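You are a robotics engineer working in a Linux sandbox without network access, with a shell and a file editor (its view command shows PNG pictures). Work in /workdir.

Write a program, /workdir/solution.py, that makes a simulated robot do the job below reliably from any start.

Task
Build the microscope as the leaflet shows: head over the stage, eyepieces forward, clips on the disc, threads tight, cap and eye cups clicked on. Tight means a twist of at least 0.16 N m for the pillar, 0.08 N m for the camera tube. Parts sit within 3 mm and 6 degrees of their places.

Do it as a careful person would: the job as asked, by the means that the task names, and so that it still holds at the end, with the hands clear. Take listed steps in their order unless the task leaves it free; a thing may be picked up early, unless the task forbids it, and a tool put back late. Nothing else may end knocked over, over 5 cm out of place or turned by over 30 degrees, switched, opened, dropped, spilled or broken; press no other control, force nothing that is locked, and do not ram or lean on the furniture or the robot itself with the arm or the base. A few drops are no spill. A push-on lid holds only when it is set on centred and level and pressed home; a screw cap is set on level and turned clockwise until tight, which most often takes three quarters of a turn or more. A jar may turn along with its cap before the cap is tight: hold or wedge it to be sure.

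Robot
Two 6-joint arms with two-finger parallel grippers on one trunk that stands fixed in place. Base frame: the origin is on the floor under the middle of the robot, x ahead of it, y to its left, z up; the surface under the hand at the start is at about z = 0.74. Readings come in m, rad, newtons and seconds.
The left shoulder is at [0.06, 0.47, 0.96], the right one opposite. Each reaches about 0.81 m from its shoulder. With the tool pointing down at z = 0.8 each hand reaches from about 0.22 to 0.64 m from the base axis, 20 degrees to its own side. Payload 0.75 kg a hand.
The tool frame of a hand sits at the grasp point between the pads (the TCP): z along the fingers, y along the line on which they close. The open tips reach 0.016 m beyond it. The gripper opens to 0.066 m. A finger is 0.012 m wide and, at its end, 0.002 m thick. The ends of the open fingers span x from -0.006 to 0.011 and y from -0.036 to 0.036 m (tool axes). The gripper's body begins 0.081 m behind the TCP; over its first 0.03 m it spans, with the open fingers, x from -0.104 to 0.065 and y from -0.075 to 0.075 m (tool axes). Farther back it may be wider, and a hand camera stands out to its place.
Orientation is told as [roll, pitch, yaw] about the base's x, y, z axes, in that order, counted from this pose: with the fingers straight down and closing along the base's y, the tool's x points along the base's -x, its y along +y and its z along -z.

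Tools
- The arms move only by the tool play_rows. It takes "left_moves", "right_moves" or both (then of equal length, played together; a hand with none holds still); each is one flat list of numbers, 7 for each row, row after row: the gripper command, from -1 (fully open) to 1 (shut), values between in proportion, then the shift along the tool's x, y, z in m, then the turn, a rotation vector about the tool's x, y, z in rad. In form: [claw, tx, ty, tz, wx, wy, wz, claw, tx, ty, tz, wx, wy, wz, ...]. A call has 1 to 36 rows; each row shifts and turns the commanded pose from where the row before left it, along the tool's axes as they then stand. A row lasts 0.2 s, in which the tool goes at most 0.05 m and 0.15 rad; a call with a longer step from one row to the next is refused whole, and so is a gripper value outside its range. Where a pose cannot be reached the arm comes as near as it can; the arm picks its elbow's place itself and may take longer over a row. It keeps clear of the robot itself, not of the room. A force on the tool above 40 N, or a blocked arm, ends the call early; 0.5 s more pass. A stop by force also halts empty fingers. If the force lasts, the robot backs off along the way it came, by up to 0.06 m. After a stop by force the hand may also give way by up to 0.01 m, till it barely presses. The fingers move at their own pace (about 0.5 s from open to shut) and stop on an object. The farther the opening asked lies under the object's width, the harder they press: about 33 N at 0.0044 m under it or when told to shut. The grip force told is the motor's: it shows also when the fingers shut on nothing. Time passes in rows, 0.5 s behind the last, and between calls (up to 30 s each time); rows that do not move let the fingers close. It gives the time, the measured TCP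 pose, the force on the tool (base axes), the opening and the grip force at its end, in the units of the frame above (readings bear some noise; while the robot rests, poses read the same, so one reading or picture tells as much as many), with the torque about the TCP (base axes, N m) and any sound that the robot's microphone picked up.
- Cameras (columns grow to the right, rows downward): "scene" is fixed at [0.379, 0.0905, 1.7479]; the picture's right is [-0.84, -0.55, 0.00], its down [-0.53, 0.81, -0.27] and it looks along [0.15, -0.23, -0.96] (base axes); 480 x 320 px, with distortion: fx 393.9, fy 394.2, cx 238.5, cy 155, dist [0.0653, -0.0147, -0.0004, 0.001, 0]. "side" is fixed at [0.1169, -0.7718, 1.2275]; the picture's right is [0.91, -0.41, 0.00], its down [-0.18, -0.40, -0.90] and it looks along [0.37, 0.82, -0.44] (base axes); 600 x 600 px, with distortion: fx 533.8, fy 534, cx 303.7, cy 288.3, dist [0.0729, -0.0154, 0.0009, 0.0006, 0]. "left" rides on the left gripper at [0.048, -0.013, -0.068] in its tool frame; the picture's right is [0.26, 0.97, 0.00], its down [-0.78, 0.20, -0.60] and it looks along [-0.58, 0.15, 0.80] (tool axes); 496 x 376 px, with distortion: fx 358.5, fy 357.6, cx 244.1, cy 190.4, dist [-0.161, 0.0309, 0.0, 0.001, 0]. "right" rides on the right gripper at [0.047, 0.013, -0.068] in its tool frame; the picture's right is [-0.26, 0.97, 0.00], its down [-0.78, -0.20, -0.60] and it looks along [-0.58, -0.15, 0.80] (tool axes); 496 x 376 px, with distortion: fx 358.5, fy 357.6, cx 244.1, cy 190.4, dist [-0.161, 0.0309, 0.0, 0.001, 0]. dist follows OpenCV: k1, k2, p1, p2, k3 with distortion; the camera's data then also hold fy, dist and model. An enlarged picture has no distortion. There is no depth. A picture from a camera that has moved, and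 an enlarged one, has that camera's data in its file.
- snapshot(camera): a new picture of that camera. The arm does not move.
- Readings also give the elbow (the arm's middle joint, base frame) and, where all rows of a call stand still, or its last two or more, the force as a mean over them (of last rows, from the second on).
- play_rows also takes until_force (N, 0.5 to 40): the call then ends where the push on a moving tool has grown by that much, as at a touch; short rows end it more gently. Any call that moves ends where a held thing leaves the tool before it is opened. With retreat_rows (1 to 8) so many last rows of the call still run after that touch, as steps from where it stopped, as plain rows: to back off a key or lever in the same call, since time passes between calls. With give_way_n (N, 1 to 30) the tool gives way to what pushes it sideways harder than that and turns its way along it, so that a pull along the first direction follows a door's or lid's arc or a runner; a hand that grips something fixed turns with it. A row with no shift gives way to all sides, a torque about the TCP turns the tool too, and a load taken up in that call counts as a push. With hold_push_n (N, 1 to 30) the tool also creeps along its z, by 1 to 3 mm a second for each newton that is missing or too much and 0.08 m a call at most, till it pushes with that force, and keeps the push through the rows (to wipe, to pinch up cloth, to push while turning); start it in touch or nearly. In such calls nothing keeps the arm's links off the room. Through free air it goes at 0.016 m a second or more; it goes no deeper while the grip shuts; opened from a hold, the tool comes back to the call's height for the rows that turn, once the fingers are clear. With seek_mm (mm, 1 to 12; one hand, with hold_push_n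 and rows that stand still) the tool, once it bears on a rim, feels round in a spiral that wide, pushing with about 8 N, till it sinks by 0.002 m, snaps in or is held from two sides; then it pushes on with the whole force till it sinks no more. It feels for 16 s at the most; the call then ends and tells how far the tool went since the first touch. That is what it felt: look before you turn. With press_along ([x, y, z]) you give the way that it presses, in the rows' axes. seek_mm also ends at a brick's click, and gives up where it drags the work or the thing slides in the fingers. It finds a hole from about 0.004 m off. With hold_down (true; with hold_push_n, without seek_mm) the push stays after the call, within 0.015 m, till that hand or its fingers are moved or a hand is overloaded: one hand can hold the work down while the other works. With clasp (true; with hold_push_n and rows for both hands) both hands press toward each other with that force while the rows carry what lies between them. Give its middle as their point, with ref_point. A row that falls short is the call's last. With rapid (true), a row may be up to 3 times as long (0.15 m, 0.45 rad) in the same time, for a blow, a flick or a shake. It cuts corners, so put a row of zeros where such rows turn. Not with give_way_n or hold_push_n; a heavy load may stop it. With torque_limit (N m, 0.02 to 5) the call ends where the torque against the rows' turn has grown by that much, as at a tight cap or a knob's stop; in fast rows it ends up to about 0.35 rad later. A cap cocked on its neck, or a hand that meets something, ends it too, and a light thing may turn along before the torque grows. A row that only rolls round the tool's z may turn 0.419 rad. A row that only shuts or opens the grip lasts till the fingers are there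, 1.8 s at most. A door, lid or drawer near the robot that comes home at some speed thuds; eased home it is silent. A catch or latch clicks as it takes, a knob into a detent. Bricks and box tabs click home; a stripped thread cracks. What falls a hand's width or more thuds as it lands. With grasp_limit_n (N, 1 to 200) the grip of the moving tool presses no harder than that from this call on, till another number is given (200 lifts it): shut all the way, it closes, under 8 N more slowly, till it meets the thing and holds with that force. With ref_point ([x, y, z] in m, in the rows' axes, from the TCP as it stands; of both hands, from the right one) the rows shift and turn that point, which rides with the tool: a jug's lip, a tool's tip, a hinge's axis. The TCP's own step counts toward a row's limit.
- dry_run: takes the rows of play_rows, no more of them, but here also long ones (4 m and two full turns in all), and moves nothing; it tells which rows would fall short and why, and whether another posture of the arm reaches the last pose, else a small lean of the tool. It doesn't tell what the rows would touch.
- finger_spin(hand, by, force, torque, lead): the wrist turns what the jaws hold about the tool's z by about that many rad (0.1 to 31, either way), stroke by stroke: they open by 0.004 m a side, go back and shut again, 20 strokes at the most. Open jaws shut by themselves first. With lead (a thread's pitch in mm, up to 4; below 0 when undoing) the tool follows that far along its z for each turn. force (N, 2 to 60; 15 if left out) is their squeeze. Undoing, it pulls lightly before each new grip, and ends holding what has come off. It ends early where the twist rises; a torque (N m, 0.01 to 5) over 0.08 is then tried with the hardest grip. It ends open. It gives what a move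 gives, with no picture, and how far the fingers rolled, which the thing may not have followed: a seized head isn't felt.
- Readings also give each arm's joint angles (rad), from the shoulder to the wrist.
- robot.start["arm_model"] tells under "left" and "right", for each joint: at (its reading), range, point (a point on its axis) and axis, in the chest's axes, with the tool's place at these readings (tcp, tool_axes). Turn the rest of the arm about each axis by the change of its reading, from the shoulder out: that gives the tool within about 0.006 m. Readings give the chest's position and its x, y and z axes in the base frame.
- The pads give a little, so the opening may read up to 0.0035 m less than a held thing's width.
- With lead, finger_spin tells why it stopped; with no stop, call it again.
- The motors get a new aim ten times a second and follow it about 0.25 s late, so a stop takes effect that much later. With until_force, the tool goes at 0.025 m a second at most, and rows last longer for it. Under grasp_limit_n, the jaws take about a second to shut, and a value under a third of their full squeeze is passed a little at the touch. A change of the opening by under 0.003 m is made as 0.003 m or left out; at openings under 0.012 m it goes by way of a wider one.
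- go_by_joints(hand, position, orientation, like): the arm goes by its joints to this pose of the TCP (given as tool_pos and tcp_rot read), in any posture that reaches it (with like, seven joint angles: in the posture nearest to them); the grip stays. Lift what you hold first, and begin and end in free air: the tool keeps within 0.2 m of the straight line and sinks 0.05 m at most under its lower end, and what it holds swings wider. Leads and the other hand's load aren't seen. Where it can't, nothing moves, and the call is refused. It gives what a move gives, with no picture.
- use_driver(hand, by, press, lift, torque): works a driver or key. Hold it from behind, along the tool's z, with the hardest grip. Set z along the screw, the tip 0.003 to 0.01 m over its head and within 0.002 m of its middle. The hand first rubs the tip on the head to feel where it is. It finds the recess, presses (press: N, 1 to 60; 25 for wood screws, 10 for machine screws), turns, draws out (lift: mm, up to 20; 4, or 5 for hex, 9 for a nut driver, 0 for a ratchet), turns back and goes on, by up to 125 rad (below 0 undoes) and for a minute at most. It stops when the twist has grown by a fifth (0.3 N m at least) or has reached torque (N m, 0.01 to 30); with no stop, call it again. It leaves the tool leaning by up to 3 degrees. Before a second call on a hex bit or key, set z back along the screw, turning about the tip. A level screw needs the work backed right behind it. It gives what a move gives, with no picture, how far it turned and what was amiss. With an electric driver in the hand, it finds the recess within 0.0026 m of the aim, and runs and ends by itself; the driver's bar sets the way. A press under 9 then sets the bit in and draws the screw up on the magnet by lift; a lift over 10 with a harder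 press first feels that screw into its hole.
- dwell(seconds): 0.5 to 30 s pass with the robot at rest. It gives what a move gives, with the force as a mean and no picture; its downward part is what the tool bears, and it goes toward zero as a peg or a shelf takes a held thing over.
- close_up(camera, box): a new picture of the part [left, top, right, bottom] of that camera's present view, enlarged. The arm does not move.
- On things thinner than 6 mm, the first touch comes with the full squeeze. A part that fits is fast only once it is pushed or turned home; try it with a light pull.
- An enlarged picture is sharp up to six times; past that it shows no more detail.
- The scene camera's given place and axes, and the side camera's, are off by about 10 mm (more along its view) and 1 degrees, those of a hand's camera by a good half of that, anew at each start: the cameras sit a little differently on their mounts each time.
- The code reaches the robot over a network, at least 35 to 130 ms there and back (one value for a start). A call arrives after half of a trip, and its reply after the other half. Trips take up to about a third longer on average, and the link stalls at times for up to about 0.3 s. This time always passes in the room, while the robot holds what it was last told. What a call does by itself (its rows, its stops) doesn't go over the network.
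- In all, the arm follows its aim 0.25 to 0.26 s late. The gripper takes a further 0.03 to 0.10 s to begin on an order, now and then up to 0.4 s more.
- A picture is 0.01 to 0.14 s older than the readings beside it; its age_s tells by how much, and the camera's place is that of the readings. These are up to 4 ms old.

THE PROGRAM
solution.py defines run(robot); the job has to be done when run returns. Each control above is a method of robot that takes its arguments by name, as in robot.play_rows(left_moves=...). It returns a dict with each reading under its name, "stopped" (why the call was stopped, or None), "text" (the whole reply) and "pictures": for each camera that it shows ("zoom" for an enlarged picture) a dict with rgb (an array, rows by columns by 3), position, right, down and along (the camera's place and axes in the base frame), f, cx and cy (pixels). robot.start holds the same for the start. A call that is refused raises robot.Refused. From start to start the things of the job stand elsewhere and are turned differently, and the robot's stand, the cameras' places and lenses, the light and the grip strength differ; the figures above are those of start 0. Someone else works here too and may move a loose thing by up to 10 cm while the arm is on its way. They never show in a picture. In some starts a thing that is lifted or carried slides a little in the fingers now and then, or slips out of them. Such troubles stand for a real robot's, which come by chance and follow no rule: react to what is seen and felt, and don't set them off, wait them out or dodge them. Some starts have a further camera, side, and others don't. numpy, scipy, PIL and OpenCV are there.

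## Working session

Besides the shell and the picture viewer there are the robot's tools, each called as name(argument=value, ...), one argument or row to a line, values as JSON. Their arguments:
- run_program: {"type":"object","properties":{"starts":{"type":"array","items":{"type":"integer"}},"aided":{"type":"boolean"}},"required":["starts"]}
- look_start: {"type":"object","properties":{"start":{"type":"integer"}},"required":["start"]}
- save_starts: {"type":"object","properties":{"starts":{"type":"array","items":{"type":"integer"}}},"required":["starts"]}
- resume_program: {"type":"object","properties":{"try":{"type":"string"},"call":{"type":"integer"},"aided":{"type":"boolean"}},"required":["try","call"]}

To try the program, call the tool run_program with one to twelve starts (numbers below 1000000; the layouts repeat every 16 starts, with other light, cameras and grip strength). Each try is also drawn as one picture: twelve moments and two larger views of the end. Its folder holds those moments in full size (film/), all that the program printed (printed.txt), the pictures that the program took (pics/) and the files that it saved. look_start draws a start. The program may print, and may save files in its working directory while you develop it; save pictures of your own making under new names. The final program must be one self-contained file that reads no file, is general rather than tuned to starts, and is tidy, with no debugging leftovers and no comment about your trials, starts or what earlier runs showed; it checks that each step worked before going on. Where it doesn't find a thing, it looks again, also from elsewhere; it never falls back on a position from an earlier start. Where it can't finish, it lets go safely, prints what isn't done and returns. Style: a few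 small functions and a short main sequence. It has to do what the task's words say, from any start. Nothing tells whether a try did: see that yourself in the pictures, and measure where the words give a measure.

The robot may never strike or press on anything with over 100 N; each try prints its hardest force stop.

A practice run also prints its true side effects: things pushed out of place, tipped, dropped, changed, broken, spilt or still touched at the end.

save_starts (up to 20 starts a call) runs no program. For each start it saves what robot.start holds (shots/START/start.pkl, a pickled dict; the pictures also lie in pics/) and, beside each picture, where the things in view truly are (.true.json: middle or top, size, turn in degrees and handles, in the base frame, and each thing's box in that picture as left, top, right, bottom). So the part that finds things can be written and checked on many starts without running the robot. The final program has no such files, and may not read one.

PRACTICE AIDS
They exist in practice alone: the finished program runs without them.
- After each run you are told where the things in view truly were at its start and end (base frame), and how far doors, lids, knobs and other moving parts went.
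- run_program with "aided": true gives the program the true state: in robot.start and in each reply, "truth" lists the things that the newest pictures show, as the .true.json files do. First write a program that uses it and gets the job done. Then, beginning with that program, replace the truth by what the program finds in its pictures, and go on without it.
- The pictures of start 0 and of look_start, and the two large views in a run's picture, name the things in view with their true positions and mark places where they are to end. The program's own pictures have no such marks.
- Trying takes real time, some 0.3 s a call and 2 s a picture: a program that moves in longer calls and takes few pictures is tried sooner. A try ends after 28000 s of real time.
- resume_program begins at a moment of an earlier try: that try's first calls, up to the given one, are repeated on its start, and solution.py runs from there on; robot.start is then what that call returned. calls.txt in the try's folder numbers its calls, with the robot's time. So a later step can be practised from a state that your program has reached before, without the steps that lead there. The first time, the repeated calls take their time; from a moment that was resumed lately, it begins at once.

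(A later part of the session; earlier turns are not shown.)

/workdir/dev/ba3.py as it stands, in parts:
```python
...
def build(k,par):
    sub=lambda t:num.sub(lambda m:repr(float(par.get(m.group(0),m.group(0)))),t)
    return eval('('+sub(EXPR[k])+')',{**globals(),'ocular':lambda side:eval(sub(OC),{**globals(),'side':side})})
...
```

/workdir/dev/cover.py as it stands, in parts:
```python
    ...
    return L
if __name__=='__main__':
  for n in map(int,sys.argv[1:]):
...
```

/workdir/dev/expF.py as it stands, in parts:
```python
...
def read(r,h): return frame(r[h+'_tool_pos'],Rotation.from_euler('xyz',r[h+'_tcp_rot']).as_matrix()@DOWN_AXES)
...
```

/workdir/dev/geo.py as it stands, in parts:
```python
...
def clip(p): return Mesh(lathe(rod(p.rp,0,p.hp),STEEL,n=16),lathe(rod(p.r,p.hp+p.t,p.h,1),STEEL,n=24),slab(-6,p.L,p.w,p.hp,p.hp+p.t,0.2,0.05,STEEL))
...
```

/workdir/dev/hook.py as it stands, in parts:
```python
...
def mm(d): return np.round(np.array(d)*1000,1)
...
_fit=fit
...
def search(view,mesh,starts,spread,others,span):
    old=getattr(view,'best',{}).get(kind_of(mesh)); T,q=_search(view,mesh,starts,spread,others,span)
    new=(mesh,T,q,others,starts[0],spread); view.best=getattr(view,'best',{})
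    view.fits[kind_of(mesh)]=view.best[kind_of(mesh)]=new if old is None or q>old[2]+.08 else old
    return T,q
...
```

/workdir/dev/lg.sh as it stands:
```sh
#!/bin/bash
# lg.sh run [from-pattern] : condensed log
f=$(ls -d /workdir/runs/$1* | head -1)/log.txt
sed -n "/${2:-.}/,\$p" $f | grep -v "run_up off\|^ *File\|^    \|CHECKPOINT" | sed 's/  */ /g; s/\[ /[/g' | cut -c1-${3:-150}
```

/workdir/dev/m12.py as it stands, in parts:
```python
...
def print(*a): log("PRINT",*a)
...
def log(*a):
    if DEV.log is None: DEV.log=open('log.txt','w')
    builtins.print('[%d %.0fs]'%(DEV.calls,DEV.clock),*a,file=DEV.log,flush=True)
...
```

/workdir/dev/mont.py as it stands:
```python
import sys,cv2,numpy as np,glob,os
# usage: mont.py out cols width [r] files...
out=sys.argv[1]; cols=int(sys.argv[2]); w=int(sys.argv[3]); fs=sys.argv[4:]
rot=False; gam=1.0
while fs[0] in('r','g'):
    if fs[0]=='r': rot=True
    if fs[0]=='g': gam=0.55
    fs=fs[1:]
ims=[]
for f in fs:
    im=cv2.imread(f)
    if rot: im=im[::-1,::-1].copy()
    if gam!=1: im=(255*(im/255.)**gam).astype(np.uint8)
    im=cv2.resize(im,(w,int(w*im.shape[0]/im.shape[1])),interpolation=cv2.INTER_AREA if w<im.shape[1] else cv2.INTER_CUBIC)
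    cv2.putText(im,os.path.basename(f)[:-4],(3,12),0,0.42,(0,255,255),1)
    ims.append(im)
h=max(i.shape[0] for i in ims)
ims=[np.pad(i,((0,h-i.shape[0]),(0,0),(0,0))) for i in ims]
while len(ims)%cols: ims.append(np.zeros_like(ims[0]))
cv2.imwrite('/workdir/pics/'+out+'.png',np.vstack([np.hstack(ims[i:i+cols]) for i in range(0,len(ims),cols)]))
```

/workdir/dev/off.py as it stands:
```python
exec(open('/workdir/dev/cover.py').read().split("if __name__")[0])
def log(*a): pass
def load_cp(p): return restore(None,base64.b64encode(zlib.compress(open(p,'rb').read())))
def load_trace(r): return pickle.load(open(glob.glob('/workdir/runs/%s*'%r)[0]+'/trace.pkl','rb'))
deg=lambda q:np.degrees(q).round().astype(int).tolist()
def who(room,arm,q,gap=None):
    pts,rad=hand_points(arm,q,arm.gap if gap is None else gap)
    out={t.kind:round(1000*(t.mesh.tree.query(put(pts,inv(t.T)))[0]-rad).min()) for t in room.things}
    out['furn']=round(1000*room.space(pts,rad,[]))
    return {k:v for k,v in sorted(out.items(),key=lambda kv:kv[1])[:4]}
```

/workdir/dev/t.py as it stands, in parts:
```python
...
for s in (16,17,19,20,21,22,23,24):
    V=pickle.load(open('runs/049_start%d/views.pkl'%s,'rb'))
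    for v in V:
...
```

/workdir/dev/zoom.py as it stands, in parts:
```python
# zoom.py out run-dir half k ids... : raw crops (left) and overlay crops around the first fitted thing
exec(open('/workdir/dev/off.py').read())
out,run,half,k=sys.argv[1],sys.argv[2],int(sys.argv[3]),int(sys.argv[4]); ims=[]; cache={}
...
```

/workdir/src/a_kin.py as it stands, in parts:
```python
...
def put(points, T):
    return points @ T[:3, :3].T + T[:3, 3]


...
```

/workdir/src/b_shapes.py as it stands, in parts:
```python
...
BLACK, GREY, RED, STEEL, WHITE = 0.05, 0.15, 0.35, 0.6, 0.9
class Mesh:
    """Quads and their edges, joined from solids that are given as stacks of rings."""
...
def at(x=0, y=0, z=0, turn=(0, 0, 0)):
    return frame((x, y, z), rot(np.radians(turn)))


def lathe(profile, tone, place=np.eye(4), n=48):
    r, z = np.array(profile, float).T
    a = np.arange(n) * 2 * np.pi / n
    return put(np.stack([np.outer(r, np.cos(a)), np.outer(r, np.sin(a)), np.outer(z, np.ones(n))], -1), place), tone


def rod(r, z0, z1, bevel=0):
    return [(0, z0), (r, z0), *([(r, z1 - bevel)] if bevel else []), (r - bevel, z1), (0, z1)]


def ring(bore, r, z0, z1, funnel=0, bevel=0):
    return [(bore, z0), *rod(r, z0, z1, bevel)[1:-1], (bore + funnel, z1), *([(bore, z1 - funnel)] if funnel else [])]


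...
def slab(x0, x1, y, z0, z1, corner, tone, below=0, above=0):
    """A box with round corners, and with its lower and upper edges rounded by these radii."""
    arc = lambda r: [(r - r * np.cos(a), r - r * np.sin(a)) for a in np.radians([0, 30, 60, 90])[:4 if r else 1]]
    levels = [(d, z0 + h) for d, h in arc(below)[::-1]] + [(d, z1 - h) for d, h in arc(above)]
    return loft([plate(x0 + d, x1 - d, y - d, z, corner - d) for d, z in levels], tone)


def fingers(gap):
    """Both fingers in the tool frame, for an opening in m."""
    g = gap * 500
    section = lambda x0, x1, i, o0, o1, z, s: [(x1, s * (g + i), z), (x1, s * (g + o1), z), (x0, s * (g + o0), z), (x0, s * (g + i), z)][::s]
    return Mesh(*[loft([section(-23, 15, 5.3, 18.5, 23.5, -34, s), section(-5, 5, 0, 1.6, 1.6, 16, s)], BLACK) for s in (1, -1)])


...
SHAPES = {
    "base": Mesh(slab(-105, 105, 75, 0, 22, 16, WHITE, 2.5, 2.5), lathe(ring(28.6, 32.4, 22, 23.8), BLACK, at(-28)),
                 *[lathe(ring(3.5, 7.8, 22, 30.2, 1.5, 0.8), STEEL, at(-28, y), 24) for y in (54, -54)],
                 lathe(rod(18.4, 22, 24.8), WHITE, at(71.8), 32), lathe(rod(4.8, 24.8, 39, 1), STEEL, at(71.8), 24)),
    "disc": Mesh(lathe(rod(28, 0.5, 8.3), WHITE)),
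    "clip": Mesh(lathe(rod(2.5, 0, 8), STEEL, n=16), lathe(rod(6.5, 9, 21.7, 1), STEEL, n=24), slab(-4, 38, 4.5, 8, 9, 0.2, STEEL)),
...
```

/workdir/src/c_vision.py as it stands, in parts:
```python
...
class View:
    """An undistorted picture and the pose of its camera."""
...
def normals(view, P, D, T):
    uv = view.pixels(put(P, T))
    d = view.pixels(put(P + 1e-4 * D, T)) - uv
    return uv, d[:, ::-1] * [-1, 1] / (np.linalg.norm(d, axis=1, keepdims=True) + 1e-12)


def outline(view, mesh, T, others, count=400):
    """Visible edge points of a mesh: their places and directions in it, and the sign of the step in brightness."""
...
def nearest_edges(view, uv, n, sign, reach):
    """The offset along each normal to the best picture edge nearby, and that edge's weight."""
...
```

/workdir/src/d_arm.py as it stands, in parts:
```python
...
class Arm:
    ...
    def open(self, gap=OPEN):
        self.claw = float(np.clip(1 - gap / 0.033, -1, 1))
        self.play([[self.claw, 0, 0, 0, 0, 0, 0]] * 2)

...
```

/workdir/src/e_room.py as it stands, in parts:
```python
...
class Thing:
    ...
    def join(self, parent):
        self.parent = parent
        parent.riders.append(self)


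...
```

View /workdir/pics/a.png

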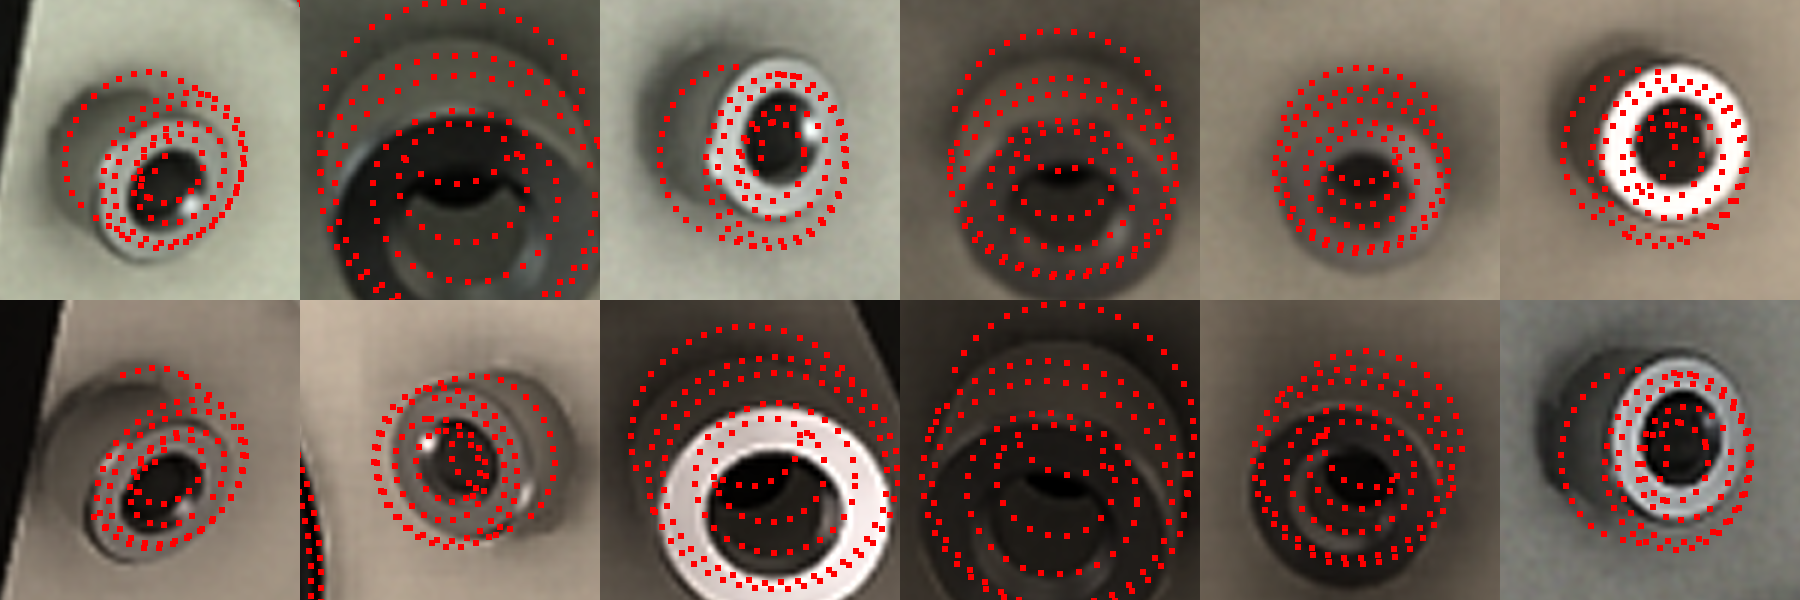

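```bash
cd /workdir; cat > dev/ref.py <<'E'
# ref.py kind : refines shape numbers on saved views
exec(open('/workdir/dev/off.py').read())
def oc(s,x,y,z,a): return at(x,y*s,z,(0,-a,0))
MODELS={
'base':(dict(by=56,bx=-28,br=7.8,bt=30.2,bf=5,bb=3.5,rx=-28,ri=28.6,ro=32.4,rt=23.8,sx=71.8,sr=4.8,st=39,br2=18.4,bh=24.8,cor=16,rd=2.5),lambda p:Mesh(slab(-105,105,75,0,22,p['cor'],WHITE,p['rd'],p['rd']),lathe(ring(p['ri'],p['ro'],22,p['rt']),BLACK,at(p['rx'])),
   *[lathe(ring(p['bb'],p['br'],22,p['bt'],p['bf']-p['bb']),STEEL,at(p['bx'],y),24) for y in(p['by'],-p['by'])],lathe(rod(p['br2'],22,p['bh']),WHITE,at(p['sx']),32),lathe(rod(p['sr'],p['bh'],p['st'],1),STEEL,at(p['sx']),24))),
'head':(dict(x0=-32,x1=33.4,w=28.6,z0=45.7,z1=87.7,px=15.8,pr=15,pz=90.5,sr=10.5,sz=98.6,ox=-43.2,oy=30,oz=111.6,oa=30,ob=11.9,orr=15,of=1.2,wr=18,wz=-27,cor=11),lambda p:Mesh(lathe([(0,0),(23.3,0),(24.8,1.5),(24.8,p['z0']),(0,p['z0'])],BLACK),slab(p['x0'],p['x1'],p['w'],p['z0'],p['z1'],p['cor'],WHITE,2.7,2.7),
   lathe(rod(p['pr'],p['z1'],p['pz']),BLACK,at(p['px']),32),lathe(rod(p['sr'],p['pz'],p['sz'],1),STEEL,at(p['px']),32),*[lathe(ring(p['ob'],p['orr'],-22,0,p['of'],.5),BLACK,oc(s,p['ox'],p['oy'],p['oz'],p['oa']),32) for s in(1,-1)],
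   *[lathe([(0,-54),(p['wr']-.3,-54),(p['wr'],p['wz']),(15,-22),(0,-22)],[WHITE]*3+[GREY]*2,oc(s,p['ox'],p['oy'],p['oz'],p['oa']),32) for s in(1,-1)])),
'arm':(dict(rx=-100.2,ri=25.5,ro=32,rz=17.8,rf=2,kx=-36.1,kz=26,kr=15.7,k1=36,hr=12.1,b2=17.1,b2z=46,b2x=-54),lambda p:Mesh(slab(-20.1,20.1,20.1,0,52,5.5,WHITE),lathe(rod(p['hr'],52,52.1),GREY,n=32),slab(p['b2x'],-20,p['b2'],0,p['b2z'],2.7,WHITE,0,2.5),slab(-71,-53,14,0,17.5,1,WHITE),
   lathe(ring(p['ri'],p['ro'],0,p['rz'],p['rf']),WHITE,at(p['rx'])),*[lathe(rod(p['kr'],22,p['k1'],1.5),BLACK,at(p['kx'],0,p['kz'],(90*s,0,0)),24) for s in(1,-1)])),
'clip':(dict(kr=6.5,bz=9,bl=38,bw=4.5,bev=1),lambda p:Mesh(lathe(rod(2.5,0,p['bz']-1),STEEL,n=16),lathe(rod(p['kr'],p['bz'],21.7,p['bev']),STEEL,n=24),slab(-4,p['bl'],p['bw'],p['bz']-1,p['bz'],.2,STEEL))),
}
def load(kind,runs,qmin=.5,most=260):
    out=[]
    for d in sorted(sum((glob.glob('/workdir/runs/%s*'%r) for r in runs),[])):
        for v in pickle.load(open(d+'/views.pkl','rb')):
            if kind in v['fits'] and v['fits'][kind][1]>qmin: out.append(v)
    out=out[::max(1,len(out)//most)]; R=[]
    for v in out:
        view=View(dict(right=[1,0,0],down=[0,1,0],along=[0,0,1],position=[0,0,0],f=v['f'],cx=v['c'][0],cy=v['c'][1],rgb=cv2.imdecode(v['rgb'],1))); f=v['fits'][kind]
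        R.append([view,f[0],[(SHAPES[k] if k!='fingers' else fingers(2*abs(vv[:,1]).min()),U) for k,U,vv in f[2]]])
    return R
if __name__=='__main__':
  kind=sys.argv[1]; p,build=MODELS[kind]; D=load(kind,sys.argv[2:] or ['049']); keys=list(p); print(len(D),'views')
  for it in range(5):
    m=build(p); dv=np.array([(build({**p,k:p[k]+.1}).v-m.v)/.1 for k in keys]); tree=cKDTree(m.v); H=np.eye(len(keys))*3; b=np.zeros(len(keys)); qs=[]
    for d in D:
        view,T,others=d; T,q=_fit(view,m,T,T,[.002]*3+[.02]*3,others,(3,2,2,1.5)); d[1]=T; qs.append(q)
        P,Dd,sign=outline(view,m,T,others,1500)
        if len(P)<30: continue
        uv,n=normals(view,P,Dd,T); reach=3 if it<2 else 2; off,st=nearest_edges(view,uv,n,sign,reach); X=put(P,T)
        g=(np.c_[n,-(n*X[:,:2]).sum(1)/X[:,2]]*view.f/X[:,2:])@T[:3,:3]; A=np.c_[g,np.cross(P,g)]
        a,c=m.v[m.e[:,0]],m.v[m.e[:,1]]; e=c-a; t=np.clip(((P[:,None]-a)*e).sum(2)/(e*e).sum(1),0,1); j=np.linalg.norm(P[:,None]-a-t[...,None]*e,axis=2).argmin(1); t=t[np.arange(len(j)),j][:,None]
        B=((dv[:,m.e[j,0]]*(1-t)+dv[:,m.e[j,1]]*t)*g).sum(2).T; w=.1*st/(1+(off/(.5*reach))**2)**2
        AA=A.T@(A*w[:,None])+np.diag(1/np.array([.002]*3+[.02]*3)**2); AB=A.T@(B*w[:,None]); K=np.linalg.solve(AA,AB)
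        H+=B.T@(B*w[:,None])-AB.T@K; b+=B.T@(w*off)-K.T@(A.T@(w*off))
    s=np.linalg.solve(H,b)*1.4; p={k:p[k]+x for k,x in zip(keys,s)}; print('q %.3f'%np.mean(qs),' '.join('%s %.1f'%kv for kv in p.items()),flush=True)
E
(timeout 560 python dev/ref.py base > /tmp/r1.txt 2>&1 &) ; timeout 560 python dev/ref.py head 049 04[0-8]; timeout 200 python dev/ref.py clip;  cat /tmp/r1.txt
```

```text
229 views
q 0.711 x0 -32.2 x1 33.4 w 28.8 z0 45.9 z1 87.9 px 15.5 pr 14.9 pz 90.9 sr 10.6 sz 98.9 ox -43.4 oy 30.0 oz 111.7 oa 30.0 ob 11.9 orr 15.0 of 1.2 wr 18.1 wz -26.6 cor 11.8
q 0.689 x0 -32.3 x1 33.3 w 28.8 z0 46.0 z1 88.0 px 15.4 pr 14.9 pz 91.1 sr 10.6 sz 99.1 ox -43.5 oy 30.0 oz 111.8 oa 30.1 ob 11.9 orr 15.0 of 1.2 wr 18.1 wz -26.5 cor 11.8
q 0.690 x0 -32.4 x1 33.3 w 28.9 z0 46.0 z1 88.1 px 15.4 pr 14.9 pz 91.1 sr 10.6 sz 99.1 ox -43.6 oy 30.0 oz 111.9 oa 30.1 ob 11.9 orr 15.0 of 1.2 wr 18.1 wz -26.5 cor 11.9
q 0.691 x0 -32.4 x1 33.3 w 28.9 z0 46.1 z1 88.1 px 15.3 pr 14.9 pz 91.1 sr 10.6 sz 99.2 ox -43.7 oy 30.0 oz 111.9 oa 30.1 ob 11.9 orr 15.0 of 1.2 wr 18.1 wz -26.4 cor 11.9
q 0.691 x0 -32.4 x1 33.3 w 28.9 z0 46.1 z1 88.2 px 15.3 pr 14.9 pz 91.2 sr 10.6 sz 99.2 ox -43.7 oy 30.0 oz 111.9 oa 30.1 ob 11.9 orr 15.0 of 1.2 wr 18.1 wz -26.4 cor 11.9
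172 views
q 0.716 kr 6.4 bz 8.9 bl 38.1 bw 4.4 bev 0.9
q 0.725 kr 6.4 bz 8.9 bl 38.1 bw 4.4 bev 0.9
q 0.727 kr 6.4 bz 8.9 bl 38.1 bw 4.4 bev 0.9
q 0.727 kr 6.4 bz 8.8 bl 38.1 bw 4.4 bev 0.9
q 0.727 kr 6.4 bz 8.8 bl 38.1 bw 4.4 bev 0.9
484 views
q 0.789 by 56.1 bx -28.2 br 7.5 bt 30.4 bf 4.3 bb 3.5 rx -28.1 ri 28.6 ro 32.6 rt 23.1 sx 71.6 sr 4.8 st 38.9 br2 18.5 bh 24.8 cor 16.0 rd 2.8
q 0.822 by 56.0 bx -28.1 br 7.4 bt 30.4 bf 4.0 bb 3.4 rx -28.0 ri 28.5 ro 32.7 rt 22.7 sx 71.4 sr 4.8 st 38.8 br2 18.6 bh 24.8 cor 16.0 rd 3.1
q 0.829 by 56.0 bx -28.1 br 7.4 bt 30.3 bf 3.9 bb 3.3 rx -28.0 ri 28.5 ro 32.6 rt 22.5 sx 71.4 sr 4.8 st 38.7 br2 18.6 bh 24.8 cor 16.1 rd 3.2
q 0.831 by 56.0 bx -28.1 br 7.4 bt 30.3 bf 3.9 bb 3.3 rx -28.0 ri 28.5 ro 32.6 rt 22.4 sx 71.3 sr 4.8 st 38.7 br2 18.7 bh 24.9 cor 16.1 rd 3.4
q 0.831 by 56.0 bx -28.1 br 7.4 bt 30.3 bf 3.9 bb 3.3 rx -28.0 ri 28.5 ro 32.6 rt 22.3 sx 71.3 sr 4.8 st 38.6 br2 18.8 bh 24.9 cor 16.1 rd 3.4
```

```bash
cd /workdir; timeout 500 python dev/ref.py arm 049 04[0-8] | tail -2; bash dev/lg.sh 049_start20 "STEP camera tube" 140 | grep -v "NOT SEEN\|route None" | head -30; for s in 19 21; do echo == $s;  bash dev/lg.sh 049_start$s "STEP camera tube" 140 | grep "plan\|drive\|OFFSET\|TRUE\|stroke\|screw\|holder" | head -30; done
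```

```text
q 0.727 rx -100.4 ri 25.6 ro 32.0 rz 17.6 rf 2.0 kx -36.1 kz 25.8 kr 15.8 k1 36.0 hr 12.2 b2 17.0 b2z 46.4 b2x -53.5
q 0.728 rx -100.4 ri 25.5 ro 32.0 rz 17.6 rf 2.0 kx -36.1 kz 25.8 kr 15.8 k1 36.0 hr 12.2 b2 17.0 b2z 46.4 b2x -53.4
[842 1107s] ==== STEP camera tube
[851 1114s] plan tube direct R40^ h0 [19 50 90 30 67 37] [36 42 61 32 51 116] cost 1.0 cpu 1.5
[854 1121s] locate tube v101 q0.68 [0.5 -0.5 -1.7 0. -0. -0. ] at [367.5 -259.5 738.3]
[856 1123s] locate tube v102 q0.71 [-0.2 -0.2 -0.3 0. 0. -0. ] at [367.3 -259.6 738. ]
[865 1130s] feed 8 miss [-0.2 -0. -0.7] [0. 0.5 0.1] F [-0.2 -0.1 1.1]
[868 1135s] hold tube v103 q0.70 [0.9 -1. 1.5 -0.1 0.3 0. ] gap 29.3
[870 1140s] hold tube v104 q0.74 [-0.1 -0. 0.1 0. 0.1 0. ] gap 29.3
[870 1140s] locate head v104 q0.68 [-0.7 1.5 -0.7 0. -0.3 0.1] at [479.7 -49.4 836.4]
[876 1147s] feed 4 miss [2. -0.9 -4.2] [-0. 0.1 0.1] F [1.2 0.5 1.7]
[877 1147s] hold tube v105 q0.73 [-0. -0. 0.1 -0. 0.1 -0. ] gap 29.3
[877 1147s] locate head v105 q0.67 [0.3 -0.6 -0.5 0. 0. 0. ] at [480.1 -50. 836. ]
[882 1152s] feed 5 miss [0.2 0.9 0.9] [-0.1 0.2 0.1] F [0.9 -0.7 1.5]
[889 1157s] drive 7 of 5.1 4 N got 2.5 [1.8 -0.1 -2.3 0.5 0.2 -0.5] F [-0.9 -0.5 2.9] 
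[890 1158s] TEXT heard: thud, thud
[892 1160s] locate head v106 q0.68 [0.1 1.6 0.5 -0.4 0.1 -0.1] at [480.2 -48.4 836.5]
[892 1160s] locate tube v106 q0.17 [0. 0. 0. 0. 0. 0.] at [493.4 -49.1 932.7]
[892 1160s] PRINT camera tube: the tube is not on its seat
[901 1167s] MOVED tube [493.4 -49.1 932.7] -> [479. -270. 735.] dyaw 53.9 tilt 90
[901 1167s] CRASH Traceback (most recent call last):
RuntimeError: toppled tube

[901 1167s] PRINT CRASH RuntimeError('toppled tube')
== 19
[807 1120s] plan tube direct R40^ h0 [13 51 86 41 68 49] [50 38 68 -31 44 -126] cost 1.0 cpu 1.3
[842 1168s] drive 5 of 5.5 4 N got 6.6 [-0. -0.8 -7. 0.3 0.1 -0.5] F [0.8 1.7 4.5] 
[845 1171s] OFFSET tube [0.4 0.5 0.8 0.2 0.1 0. ]
[847 1171s] TRUE head [481.2 -56. 835. ] yaw -10.0 tilt 1 z [0.835, 0.956]
[847 1171s] TRUE tube [495. -58. 930.] yaw 259.0 tilt 1 z [0.93, 0.975]
[849 1184s] holder left [-59.24 -99.24] 80.0 True
[865 1209s] screw right [75.46 11.46] 40.00000000000001 False
[882 1238s] stroke 1 0.05 [-0.3 0. 2.4] [-2.1 -3.2 0.5] 28.9
[888 1248s] stroke 2 0.09 [0.1 -1.2 1. ] [-3. -6. -0.1] 28.9
[894 1258s] stroke 3 0.08 [-0.6 -0.5 0.7] [-0.7 -2.6 0.4] 28.6
[900 1268s] stroke 4 0.07 [0.2 -0.2 2.6] [-2.1 -2.7 -0.6] 28.6
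[906 1278s] stroke 5 0.06 [0.5 -0.7 2. ] [-2. -3.2 0.8] 28.6
[912 1288s] stroke 6 0.03 [0.5 -0.1 1.9] [-0.6 -1.6 0.2] 28.6
[918 1298s] stroke 7 0.04 [0.4 -1. -0.4] [-0.8 -1.3 -0.4] 28.9
[924 1308s] stroke 8 0.05 [1.1 -0.6 1.3] [-1.7 -3.3 -0.6] 28.9
[930 1318s] stroke 9 0.07 [0.1 -0.8 -0.3] [-1.7 -3.1 -0.4] 28.6
[936 1328s] stroke 10 0.05 [0.6 0. -0.1] [-0.7 -3.3 0.2] 28.6
[942 1339s] stroke 11 0.03 [0.1 -0.4 0.2] [-1.5 -2.3 0.3] 28.6
[948 1349s] stroke 12 0.09 [-0. -0.6 0.7] [-1.4 -2.8 -0.8] 28.6
[954 1359s] stroke 13 0.05 [-0.4 -0.5 1.1] [-1.8 -3.2 -1.3] 28.6
[960 1369s] stroke 14 0.08 [0.3 0.3 1.4] [-1.8 -3.8 0.5] 28.6
[966 1379s] stroke 15 0.03 [-0. -0.1 0.5] [1.7 -1.3 0.6] 28.6
[972 1389s] stroke 16 0.06 [-0.7 -0.3 -0.6] [1.1 -1.3 0.1] 28.6
[978 1399s] stroke 17 0.37 [1.7 -0.5 -1. ] [-3.1 -3.8 -0.3] 29.1
[984 1409s] stroke 18 0.54 [-0.2 -0.2 0.3] [2.2 -1.6 0.2] 28.6
[997 1466s] TRUE base [509. -61. 740.] yaw -10.0 tilt 0 z [0.74, 0.779]
[997 1466s] TRUE arm [579.3 -73.8 863. ] yaw -9.0 tilt 1 z [0.863, 0.918]
[997 1466s] TRUE head [480.1 -57.6 834. ] yaw -13.0 tilt 1 z [0.834, 0.956]
[1021 1498s] TRUE base [509. -61. 740.] yaw -10.0 tilt 0 z [0.74, 0.779]
[1021 1498s] TRUE arm [579.1 -73.7 863. ] yaw -10.0 tilt 1 z [0.863, 0.918]
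== 21
[875 1203s] plan tube direct R40^ h0 [13 49 91 45 63 43] [33 40 64 26 41 138] cost 1.0 cpu 1.1
[918 1250s] drive 6 of 5.8 4 N got 7.2 [-0. 0.7 -7.2 0. 0.1 0.4] F [-1. -1. 0.9] 
[921 1254s] OFFSET tube [0.2 0.7 0.4 0.2 0.4 0. ]
[923 1254s] TRUE head [521.4 -78. 835. ] yaw 0.0 tilt 1 z [0.835, 0.956]
[923 1254s] TRUE tube [536. -78. 930.] yaw -41.0 tilt 1 z [0.93, 0.975]
[924 1261s] holder left [-9.79 -41.79] 75.0 False
[940 1285s] screw right [111.46 55.46] 70.0 False
[957 1312s] stroke 1 0.08 [-0.9 0.2 0.1] [5.7 1.2 -5.9] 28.8
[963 1322s] stroke 2 0.11 [-1. -1.1 -0.4] [0.2 -3. -5.2] 29.0
[969 1331s] stroke 3 0.06 [-1.9 -1.1 0.3] [5.1 2.4 -7. ] 28.1
[975 1340s] stroke 4 0.06 [-0.8 -0.8 -0.9] [1.1 -1.7 -4.2] 27.9
[981 1349s] stroke 5 0.09 [-0. -0.1 -0.9] [1. -1. -5.] 28.1
[987 1358s] stroke 6 0.13 [-0.6 -0.2 -0. ] [1.5 -1.1 -5.5] 28.1
[993 1368s] stroke 7 0.09 [-0.3 0.3 -0.4] [1.1 -1.3 -4.1] 28.3
[999 1377s] stroke 8 0.11 [-0.2 0.2 -0.2] [2.6 -0.4 -5. ] 28.3
[1005 1386s] stroke 9 0.13 [-0.6 1. -0. ] [2. -1. -6.] 28.3
[1011 1395s] stroke 10 0.06 [0.4 1.1 -1.4] [2.9 0.1 -6.1] 28.3
[1017 1404s] stroke 11 0.08 [-0.2 0.6 -0.1] [1.5 -0.7 -5.9] 28.3
[1023 1414s] stroke 12 0.07 [-0.3 0.5 -1.1] [-1.1 -2.8 -5.5] 28.3
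[1029 1423s] stroke 13 0.08 [0.3 0.2 -1.9] [1.7 -0.3 -4.9] 28.3
[1035 1431s] stroke 14 0.09 [0.3 0.7 -0.8] [-0.3 -1.7 -5.7] 28.1
[1041 1440s] stroke 15 0.09 [0.5 0.5 -0.8] [0.1 -0.3 -5.5] 28.3
[1047 1449s] stroke 16 0.09 [0.5 0.2 -0.5] [-0.2 -2.2 -6.3] 28.3
[1053 1458s] stroke 17 0.08 [-0.4 0.9 -0.4] [0. -2. -4.7] 28.3
[1059 1467s] stroke 18 0.12 [0.3 1.4 -1.4] [0.8 -1.2 -5.5] 28.1
[1065 1476s] stroke 19 0.45 [-0.1 -0.1 -1.1] [5.4 3.6 -5.8] 28.1
[1071 1485s] stroke 20 0.44 [-1.1 -0.9 -1.8] [5.8 2.8 -4.5] 28.1
[1085 1518s] TRUE base [549. -78. 740.] yaw 1.0 tilt 0 z [0.74, 0.779]
[1085 1518s] TRUE arm [621. -77. 863.] yaw 2.0 tilt 1 z [0.863, 0.918]
[1085 1518s] TRUE head [521.4 -79.8 835. ] yaw 1.0 tilt 1 z [0.835, 0.956]
```

```bash
cd /workdir; cat > dev/drv.py <<'E'
import glob,re,sys,collections
R=collections.defaultdict(list)
for d in sorted(sum((glob.glob('runs/%s*'%r) for r in sys.argv[1:]),[])):
    L=open(d+'/log.txt').read().split('\n'); kind=None
    for i,l in enumerate(L):
        m=re.search(r' plan (\w+)',l)
        if m: kind=m[1]
        m=re.search(r'drive (\d+) of ([\d.]+) (\d+) N got ([\d.]+) \[(.*?)\]',l)
        if m and m[3]!='2':
            nxt=next((x for x in L[i+1:] if re.search('OFFSET|PRINT| drive ',x)),'')
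            ok=re.search(r'OFFSET \w+ \[(.*?)\]',nxt)
            R[kind+m[3]].append('%s:%+.1f%s%s'%(d[-2:],float(m[4])-float(m[2]),'c'*('CLICK' in l),'(z%s)'%ok[1].split()[2] if ok else 'X' if 'PRINT' in nxt else 'r'))
for k,v in R.items(): print(k,' '.join(v))
E
python dev/drv.py 049
```

```text
disc3 16:-0.5(z0.1) 17:-2.3(z1.6) 18:-1.5(z0.8) 19:-0.9(z0.2) 20:-0.7(z0.7) 21:-1.1(z0.4) 22:+0.0(z0.6) 23:-0.7(z-0.) 24:-2.7r 24:-3.4r 24:-3.2r 24:-3.1r 24:-2.9(z0.6) 25:-1.9(z1.3) 26:-2.0(z0.4) 31:-1.4(z0.8)
clip5 16:-1.4(z-0.3) 16:-7.1r 16:-7.1r 16:-6.8X 16:-2.5X 17:-9.0r 17:-6.4X 17:-0.4(z1.7) 17:-0.8(z0.1) 18:-8.4r 18:-0.9(z-0.2) 18:-0.5(z0.4) 19:-8.0r 19:-0.1(z-1.2) 19:+0.5(z-0.9) 20:-7.6r 20:-0.2(z-1.1) 20:-8.9r 20:-0.9(z-0.5) 21:-2.4(z1.6) 21:+0.0(z-1.9) 22:-7.8r 22:-1.2(z1.6) 22:+0.0(z-0.5) 23:-0.1(z-0.8) 23:+0.2(z-1.4) 24:+0.2(z-1.8) 24:-1.0(z-0.6) 25:-0.5(z-0.6) 25:-0.2(z-0.4) 26:+0.0(z-1.5) 26:-0.9(z-0.6) 31:+0.2(z-2.2) 31:-0.9(z-0.8)
pillar5 18:+0.0(z4.6) 19:-7.2r 19:-6.5r 19:+0.9(z4.2) 20:+0.5(z4.5) 21:-0.5(z4.8) 22:+0.0(z5.5) 24:+0.0(z5.) 26:-0.6(z4.9)
collar6 18:+0.4(z-1.2) 19:+0.3(z-1.2) 20:+1.4(z-1.5) 21:+0.7(z-1.3) 22:+0.4(z-1.3)
arm11 19:-0.5(z-0.3) 20:+0.4(z-0.5) 21:+0.1(z-0.1) 22:-0.5(z0.2)
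cap5 19:-0.1r 20:+1.6r 21:+0.1r 22:+0.1r
cap25 19:-4.3c(z0.2) 20:-2.0c(z-1.3) 21:+2.1c(z-0.7) 22:-1.3c(z-0.3)
head10 19:-1.1(z0.5) 20:-1.1(z1.5) 21:+0.4(z1.6)
tube4 19:+1.1(z0.8) 20:-2.6X 21:+1.4(z0.4)
camera8 19:-1.1(z-0.1) 21:-1.2(z1.8)
eyepiece8 19:-0.1(z-0.7) 21:+0.0(z-1.) 21:-1.1(z-0.7)
cup5 21:-1.2r
cup25 21:-2.8c(z1.4)
```

```bash
cd /workdir; for s in 24 26; do echo "#### $s"; bash dev/lg.sh 049_start$s "STEP pillar" 130 | grep -v "NOT SEEN\|route None" | sed -n '7,24p'; done; bash dev/lg.sh 049_start22 "STEP head" 130 | grep -v "NOT SEEN\|route None" | head -42
```

```text
#### 24
[317 439s] hold pillar v46 q0.61 [0.1 -0.2 -0.2 -0.1 -0. 0. ] gap 21.5
[317 439s] locate base v46 q0.67 [0.3 1.8 -0.4 -0. 0. 0. ] at [551.9 -46.1 740.3]
[321 444s] feed 2 miss [1.1 1.8 -6.4] [-0.1 -0.2 -0.1] F [-0.1 -0.8 -1.2]
[322 444s] hold pillar v47 q0.63 [0. -0. 0.1 0. 0. 0. ] gap 21.5
[322 444s] locate base v47 q0.39 [-0.1 -0.2 0.1 -0. -0. -0. ] at [551.7 -46.3 740.3]
[323 446s] feed 1 miss [1.5 0.8 0.1] [-0.4 -0.6 0. ] F [-2.4 1.9 -0.4]
[324 448s] feed 0 miss [4.4 5.8 -7.2] [-0.2 -0.4 -0.1] F [1. -1.5 -1.7]
[325 448s] hold pillar v48 q0.62 [0. -0. 0. -0. -0. -0.] gap 21.5
[325 448s] locate base v48 q0.41 [-0.1 -0.4 0.2 -0. -0. -0. ] at [551.7 -46.8 740.6]
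[330 454s] feed 5 miss [1.1 -0.2 1.6] [-0.2 -0.7 0.2] F [2.4 -1.2 -0.4]
[338 460s] drive 8 of 6.5 5 N got 6.5 [0.2 -0.1 -6.4 -0.1 0.4 0. ] F [-7.5 6.8 -0.5] 
[341 463s] locate base v49 q0.81 [-0.8 0.9 0.2 -0. 0.1 0.1] at [550.9 -45.9 740.8]
[341 463s] locate pillar v49 q0.80 [0.2 -0.2 1.2 -0.1 -0. 0. ] at [622.3 -36. 772.6]
[341 463s] OFFSET pillar [0.2 -0.2 5. -0.1 -0. 0. ]
[343 463s] TRUE base [552. -48. 740.] yaw 8.0 tilt 0 z [0.74, 0.779]
[343 463s] TRUE pillar [623. -38. 772.] yaw 23.0 tilt 0 z [0.772, 0.95]
[343 463s] screw right [77.67 45.67] 70.0 False
[348 484s] locate base v50 q0.00 [0. 0. 0. 0. 0. 0.] at [550.9 -45.9 740.8]
#### 26
[269 378s] hold pillar v43 q0.69 [12.2 -1.3 0.2 -0.5 -4.6 -0. ] gap 21.5
[269 378s] locate base v43 q0.65 [-1.7 1.1 -0.7 -0. 0. -0. ] at [555.7 -50.9 739.6]
[273 383s] feed 2 miss [-0.8 -1. -5.6] [-0.1 -0.4 0.2] F [-3. 2.6 -1.1]
[274 383s] hold pillar v44 q0.67 [-0.1 -0. 0.1 -0.1 0. 0. ] gap 21.5
[274 383s] locate base v44 q0.45 [0.4 -0.5 0.2 0. -0. -0.1] at [556.1 -51.4 739.9]
[280 389s] feed 6 miss [0.3 -0.8 2. ] [-0.1 -0.4 0.2] F [-2.3 2.9 -0.6]
[289 395s] drive 9 of 6.1 5 N got 5.5 [-0.3 -0.5 -5.4 -0.2 -0.4 0.2] F [-7.1 8.7 1.5] 
[292 399s] locate base v45 q0.77 [0.7 0.1 0.3 -0. 0. 0.1] at [556.8 -51.3 740.2]
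[292 399s] locate pillar v45 q0.70 [0.2 -0.2 0.4 -0.1 -0.1 0. ] at [626.6 -33.9 772. ]
[292 399s] OFFSET pillar [0.1 -0.3 4.9 -0.1 -0.1 0. ]
[294 399s] TRUE base [557. -52. 740.] yaw 14.0 tilt 0 z [0.74, 0.779]
[294 399s] TRUE pillar [627. -34. 772.] yaw 28.0 tilt 0 z [0.772, 0.95]
[294 399s] screw right [29.58 5.58] 80.0 False
[300 422s] locate base v46 q0.00 [0. 0. 0. 0. 0. 0.] at [556.8 -51.3 740.2]
[300 422s] PRINT pillar: the base is not where it was
[301 430s] screw right [29.58 5.58] 80.0 False
[305 441s] locate base v47 q0.00 [0. 0. 0. 0. 0. 0.] at [556.8 -51.3 740.2]
[305 441s] PRINT pillar: the base is not where it was
[804 1121s] ==== STEP head
[813 1129s] plan head SPOT L15^ h0 [-40 55 58 11 53 138] [-70 42 83 18 50 97] cost 0.6 cpu 4.8
[817 1148s] locate head v105 q0.76 [-0.2 0.1 0.7 -0. -0. -0. ] at [509.2 126.7 740.7]
[819 1151s] locate head v106 q0.74 [0. -0.2 0.3 0. -0. -0.1] at [509.2 126.4 741. ]
[829 1160s] feed 9 miss [-1. 0.7 0.5] [0.4 0.3 0.1] F [-2.1 2. 1. ]
[833 1166s] hold head v107 q0.69 [0.2 -0. 0.2 -0.1 -0.3 -0.5] gap 57.9
[836 1172s] hold head v108 q0.65 [-0.1 -0. 0.1 -0.1 0. -0.2] gap 57.9
[838 1177s] feed 1 miss [1.9 -1.7 -2.9] [-0.3 -0.2 0.2] F [-0.1 -0.3 -3.6]
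[844 1182s] drive 6 of 8.0 2 N got 2.4 [0.9 0.9 -1.9 -0.3 -0.3 -0. ] F [-2. 0.3 9.9] 
[846 1185s] plan head direct R35 h0 [80 57 59 -41 60 91] [48 51 52 -18 44 23] cost 1.9 cpu 5.2
[850 1208s] locate arm v109 q0.68 [-0.3 -0.6 -0.3 -0.1 -0.4 -0.2] at [609.1 -35.3 866.1]
[853 1213s] locate head v110 q0.67 [-2.8 0.1 -1.2 -0.1 -0.2 -0.1] at [257.9 49.4 738.8]
[855 1215s] locate head v111 q0.63 [0.3 0. 0.4 -0. -0.1 -0.1] at [258.2 49.4 739.3]
[864 1223s] feed 8 miss [-0.3 -0.9 -1.2] [-0.2 -0.2 -0.3] F [0.9 -1.8 2.1]
[867 1229s] STOPPED play_rows stopped in row 6 (right hand): the held thing left the tool; the commanded pose is now the measured 
[867 1229s] PRINT head: the head slipped out of the fingers
[878 1239s] MOVED head [259.5 37.7 802.1] -> [278.4 35.8 740. ] dyaw -0.0 tilt 0
[878 1239s] plan head direct R25^ h0 [75 55 60 -29 58 -100] [48 56 40 -11 58 -162] cost 3.3 cpu 5.2
[880 1250s] locate arm v112 q0.65 [-0. 0.7 0.5 0. 0. 0.1] at [609. -34.6 866.6]
[884 1262s] locate head v113 q0.64 [-0.3 -2.7 -0.2 -0. -0. 0.6] at [278.1 33. 739.8]
[886 1264s] locate head v114 q0.63 [0.3 -0.6 -0.2 -0. -0.1 -0.2] at [278.4 32.5 739.7]
[892 1270s] feed 5 miss [4.1 -8.7 -20.6] [-2.1 1. -0.8] F [-2.1 -1.5 9.7]
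[892 1270s] PRINT head: the fingers did not get round the head
[902 1281s] plan head direct R30 h0 [76 54 63 -36 57 85] [48 54 44 -14 52 20] cost 2.5 cpu 4.8
[904 1293s] locate arm v115 q0.67 [-0.1 0. -0.1 0. 0. -0. ] at [609. -34.6 866.5]
[907 1297s] locate head v116 q0.69 [-0.7 1.7 -0.7 -0.1 -0.1 1.9] at [277.6 34.2 738.9]
[909 1300s] locate head v117 q0.61 [0.1 -0.3 -0.1 -0.1 -0. -0.1] at [277.7 33.8 738.9]
[917 1307s] feed 7 miss [0.3 -6. -15.2] [-1.3 1.2 -1.1] F [-2.1 -3.1 10. ]
[917 1307s] PRINT head: the fingers did not get round the head
[926 1314s] plan head direct R35 h0 [77 54 65 -43 55 90] [48 51 52 -19 43 24] cost 1.8 cpu 4.6
[928 1325s] locate arm v118 q0.65 [-0.1 -0.1 -0.7 0.1 0.1 -0. ] at [608.9 -34.6 865.7]
[931 1332s] locate head v119 q0.41 [2.9 -1.9 0.2 0.1 0. 1.9] at [280.6 31.9 739.1]
[933 1334s] locate head v120 q0.62 [-1.9 1.4 -0.1 -0. -0.1 2.3] at [278.7 33.3 739. ]
[946 1345s] feed 12 miss [-1.9 -1.9 4.1] [-0.8 0.3 2. ] F [-0.4 -2.2 2.9]
[950 1351s] hold head v121 q0.12 [0. 0. 0. 0. 0. 0.] gap 57.9
[950 1351s] PRINT head: the head is not in the hand
[951 1355s] STOPPED play_rows stopped in row 4 (right hand): the held thing left the tool; the commanded pose is now the measured 
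[951 1355s] PRINT head: the head slipped out of the fingers
[951 1355s] CRASH Traceback (most recent call last):
<run_path>.Trouble: the head could not be fitted

[951 1355s] PRINT CRASH Trouble('the head could not be fitted')
```

```bash
cd /workdir; R=runs/049_start22; python dev/mont.py a 4 470 $R/v107.jpg $R/v110.jpg $R/v111.jpg $R/v114.jpg $R/v117.jpg $R/v119.jpg $R/v120.jpg $R/v121.jpg; python - <<'E'
exec(open('/workdir/dev/off.py').read())
for t in load_trace('049_start22'):
    if 860<t[0]<868 or 886<t[0]<894 or 944<t[0]<952: print(t[0],t[3],deg(t[5]),np.degrees(t[5]-t[4]).round(1),mm(t[6][:3,3]),t[7],mm(t[9]),t[10])
E
```

```text
861 1 [80, 56, 60, -41, 61, 91] [ 0.  -0.6  2.3 -0.1 -0.4  0.4] [266.9  50.1 834.5] [-1.2 -4.2 -0.1] 65.9 None
862 1 [80, 56, 59, -41, 60, 91] [ 0.  -0.6  2.2 -0.1 -0.4  0.3] [267.6  50.9 833.6] [-0.9 -3.2  0.9] 65.9 None
863 1 [80, 57, 60, -41, 60, 91] [-0.1 -0.6  2.2 -0.1 -0.6  0.2] [269.7  51.2 832.1] [-0.8 -2.3  1.3] 65.9 None
864 1 [80, 57, 59, -41, 60, 92] [-0.1 -0.6  2.1 -0.1 -0.5  0.1] [270.2  51.2 830.3] [ 0.9 -1.8  2.1] 65.9 None
865 6 [80, 57, 59, -42, 60, 92] [-0.1 -0.7  2.2 -0.5 -0.6  0.3] [271.3  51.6 831.2] [-1.4 -2.1  5.7] 57.9 None
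866 6 [80, 52, 68, -43, 57, 94] [ 0.1  3.4  1.1  0.5  0.1 -0.2] [269.   30.5 839.6] [ 0.2  5.6 -7.1] 57.9 head
887 2 [76, 52, 61, -29, 59, -100] [ 0.1 -0.6 -0.1  0.1  0.1 -0. ] [279.7  39.1 857.3] [-1.  -2.9  1. ] 65.9 None
888 1 [76, 52, 61, -29, 58, -100] [ 0.2 -0.9 -0.2  0.1  0.1 -0. ] [281.7  40.8 853.6] [0.  0.8 0.4] 65.9 None
889 1 [76, 53, 61, -29, 58, -99] [ 0.3 -1.  -0.1  0.1  0.2  0.1] [283.   41.1 846.7] [ 0.1 -0.3  2. ] 65.9 None
890 1 [76, 53, 61, -30, 57, -99] [ 0.5 -1.5 -0.1 -0.1  0.3 -0. ] [284.8  41.9 846.1] [-1.5 -1.9  7. ] 65.9 None
891 1 [75, 53, 61, -30, 57, -99] [ 0.4 -2.  -0.1 -0.4  0.5 -0.2] [288.   42.3 846.2] [-2.4 -4.6 11.7] 65.9 None
892 1 [75, 53, 61, -30, 57, -99] [ 0.  -1.  -0.3 -0.6 -0.3 -0.1] [288.   41.6 845.8] [-2.1 -1.5  9.7] 65.9 None
945 1 [77, 53, 67, -44, 53, 88] [ 0.1 -1.5 -0.3  0.2  0.9 -1.3] [291.7  37.3 832. ] [-2.4 -7.3 10.8] 65.9 None
946 1 [77, 54, 67, -44, 52, 89] [ 0.  -1.  -0.2  0.1  0.5 -0.5] [292.1  37.6 824.8] [-0.4 -2.2  2.9] 65.9 None
947 6 [77, 54, 66, -44, 52, 89] [-0.1 -0.8 -0.4  0.3  0.5 -0.6] [292.7  37.5 823.6] [-0.8 -2.5  5.2] 57.9 None
948 5 [77, 51, 69, -44, 51, 90] [ 0.4  3.2 -0.5  0.6  0.3 -0.1] [294.3  37.2 845.5] [ 0.1  6.3 -8.1] 57.9 head
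949 7 [77, 46, 68, -42, 53, 86] [ 0.   2.8  1.   0.1 -0.4  0.2] [294.3  39.9 895.8] [ 1.   1.5 -8.2] 57.9 head
```

View /workdir/pics/a.png

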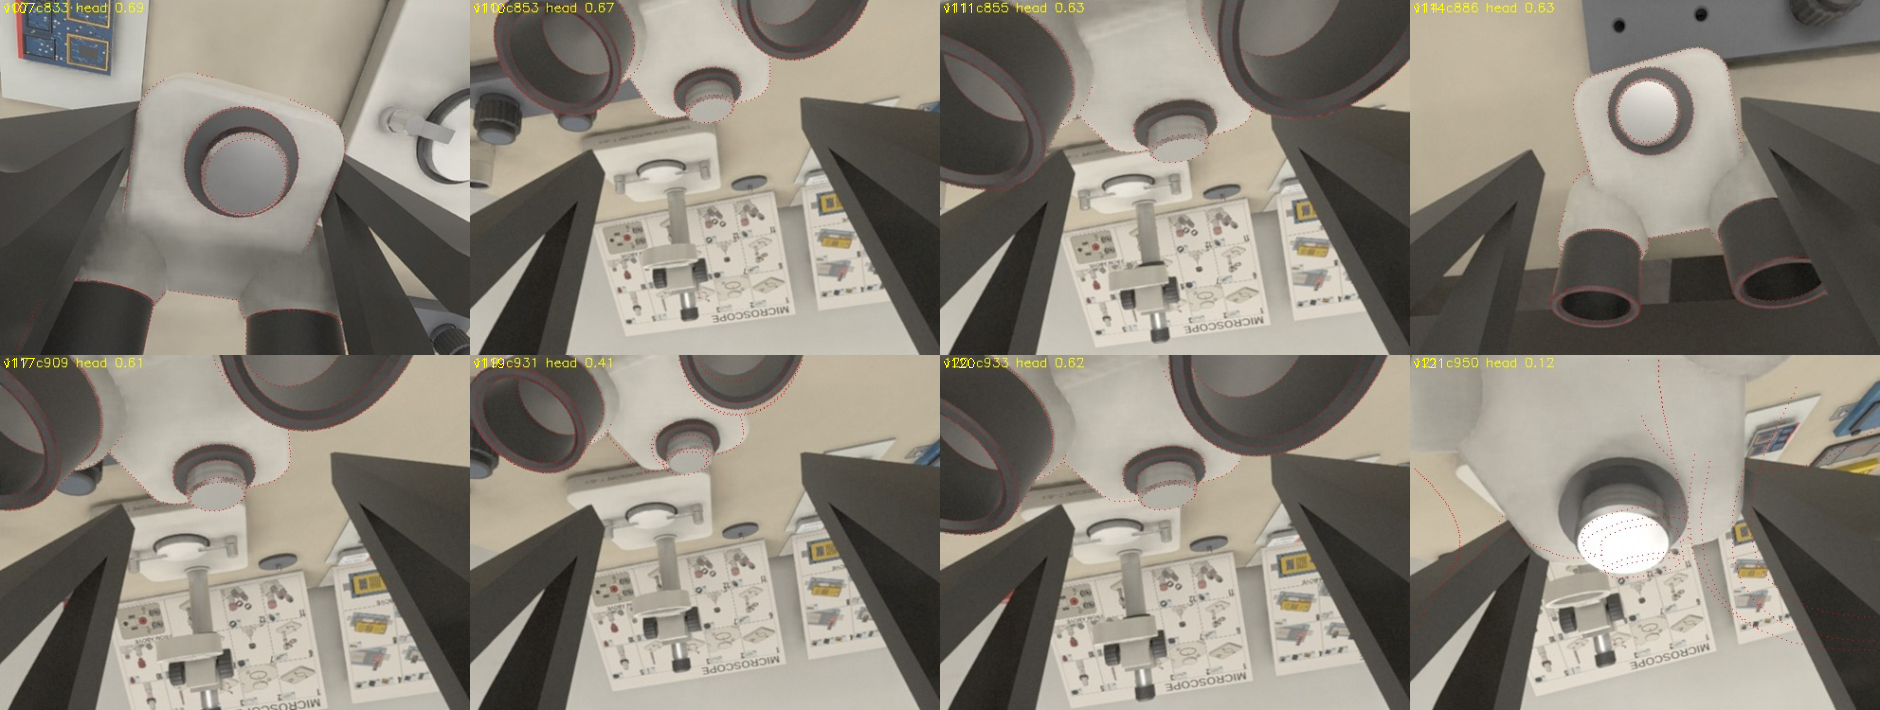

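```bash
cd /workdir; python dev/mont.py a 2 900 g start0/pics/000_scene.png runs/049_start22/film.png; ls runs/049_start22/film; sed -n '858,868p' runs/049_start22/calls.txt | cut -c1-250
```

```text
00_0s.png
01_56s.png
02_137s.png
03_206s.png
04_310s.png
05_437s.png
06_664s.png
07_795s.png
08_902s.png
09_1038s.png
10_1240s.png
11_1356s.png
858 1218.3 s play_rows
859 1219.1 s play_rows
860 1220.0 s play_rows
861 1220.8 s play_rows
862 1221.7 s play_rows
863 1222.5 s play_rows
864 1223.3 s play_rows
865 1225.4 s play_rows
866 1227.3 s play_rows
867 1229.3 s play_rows
868 1230.6 s play_rows
```

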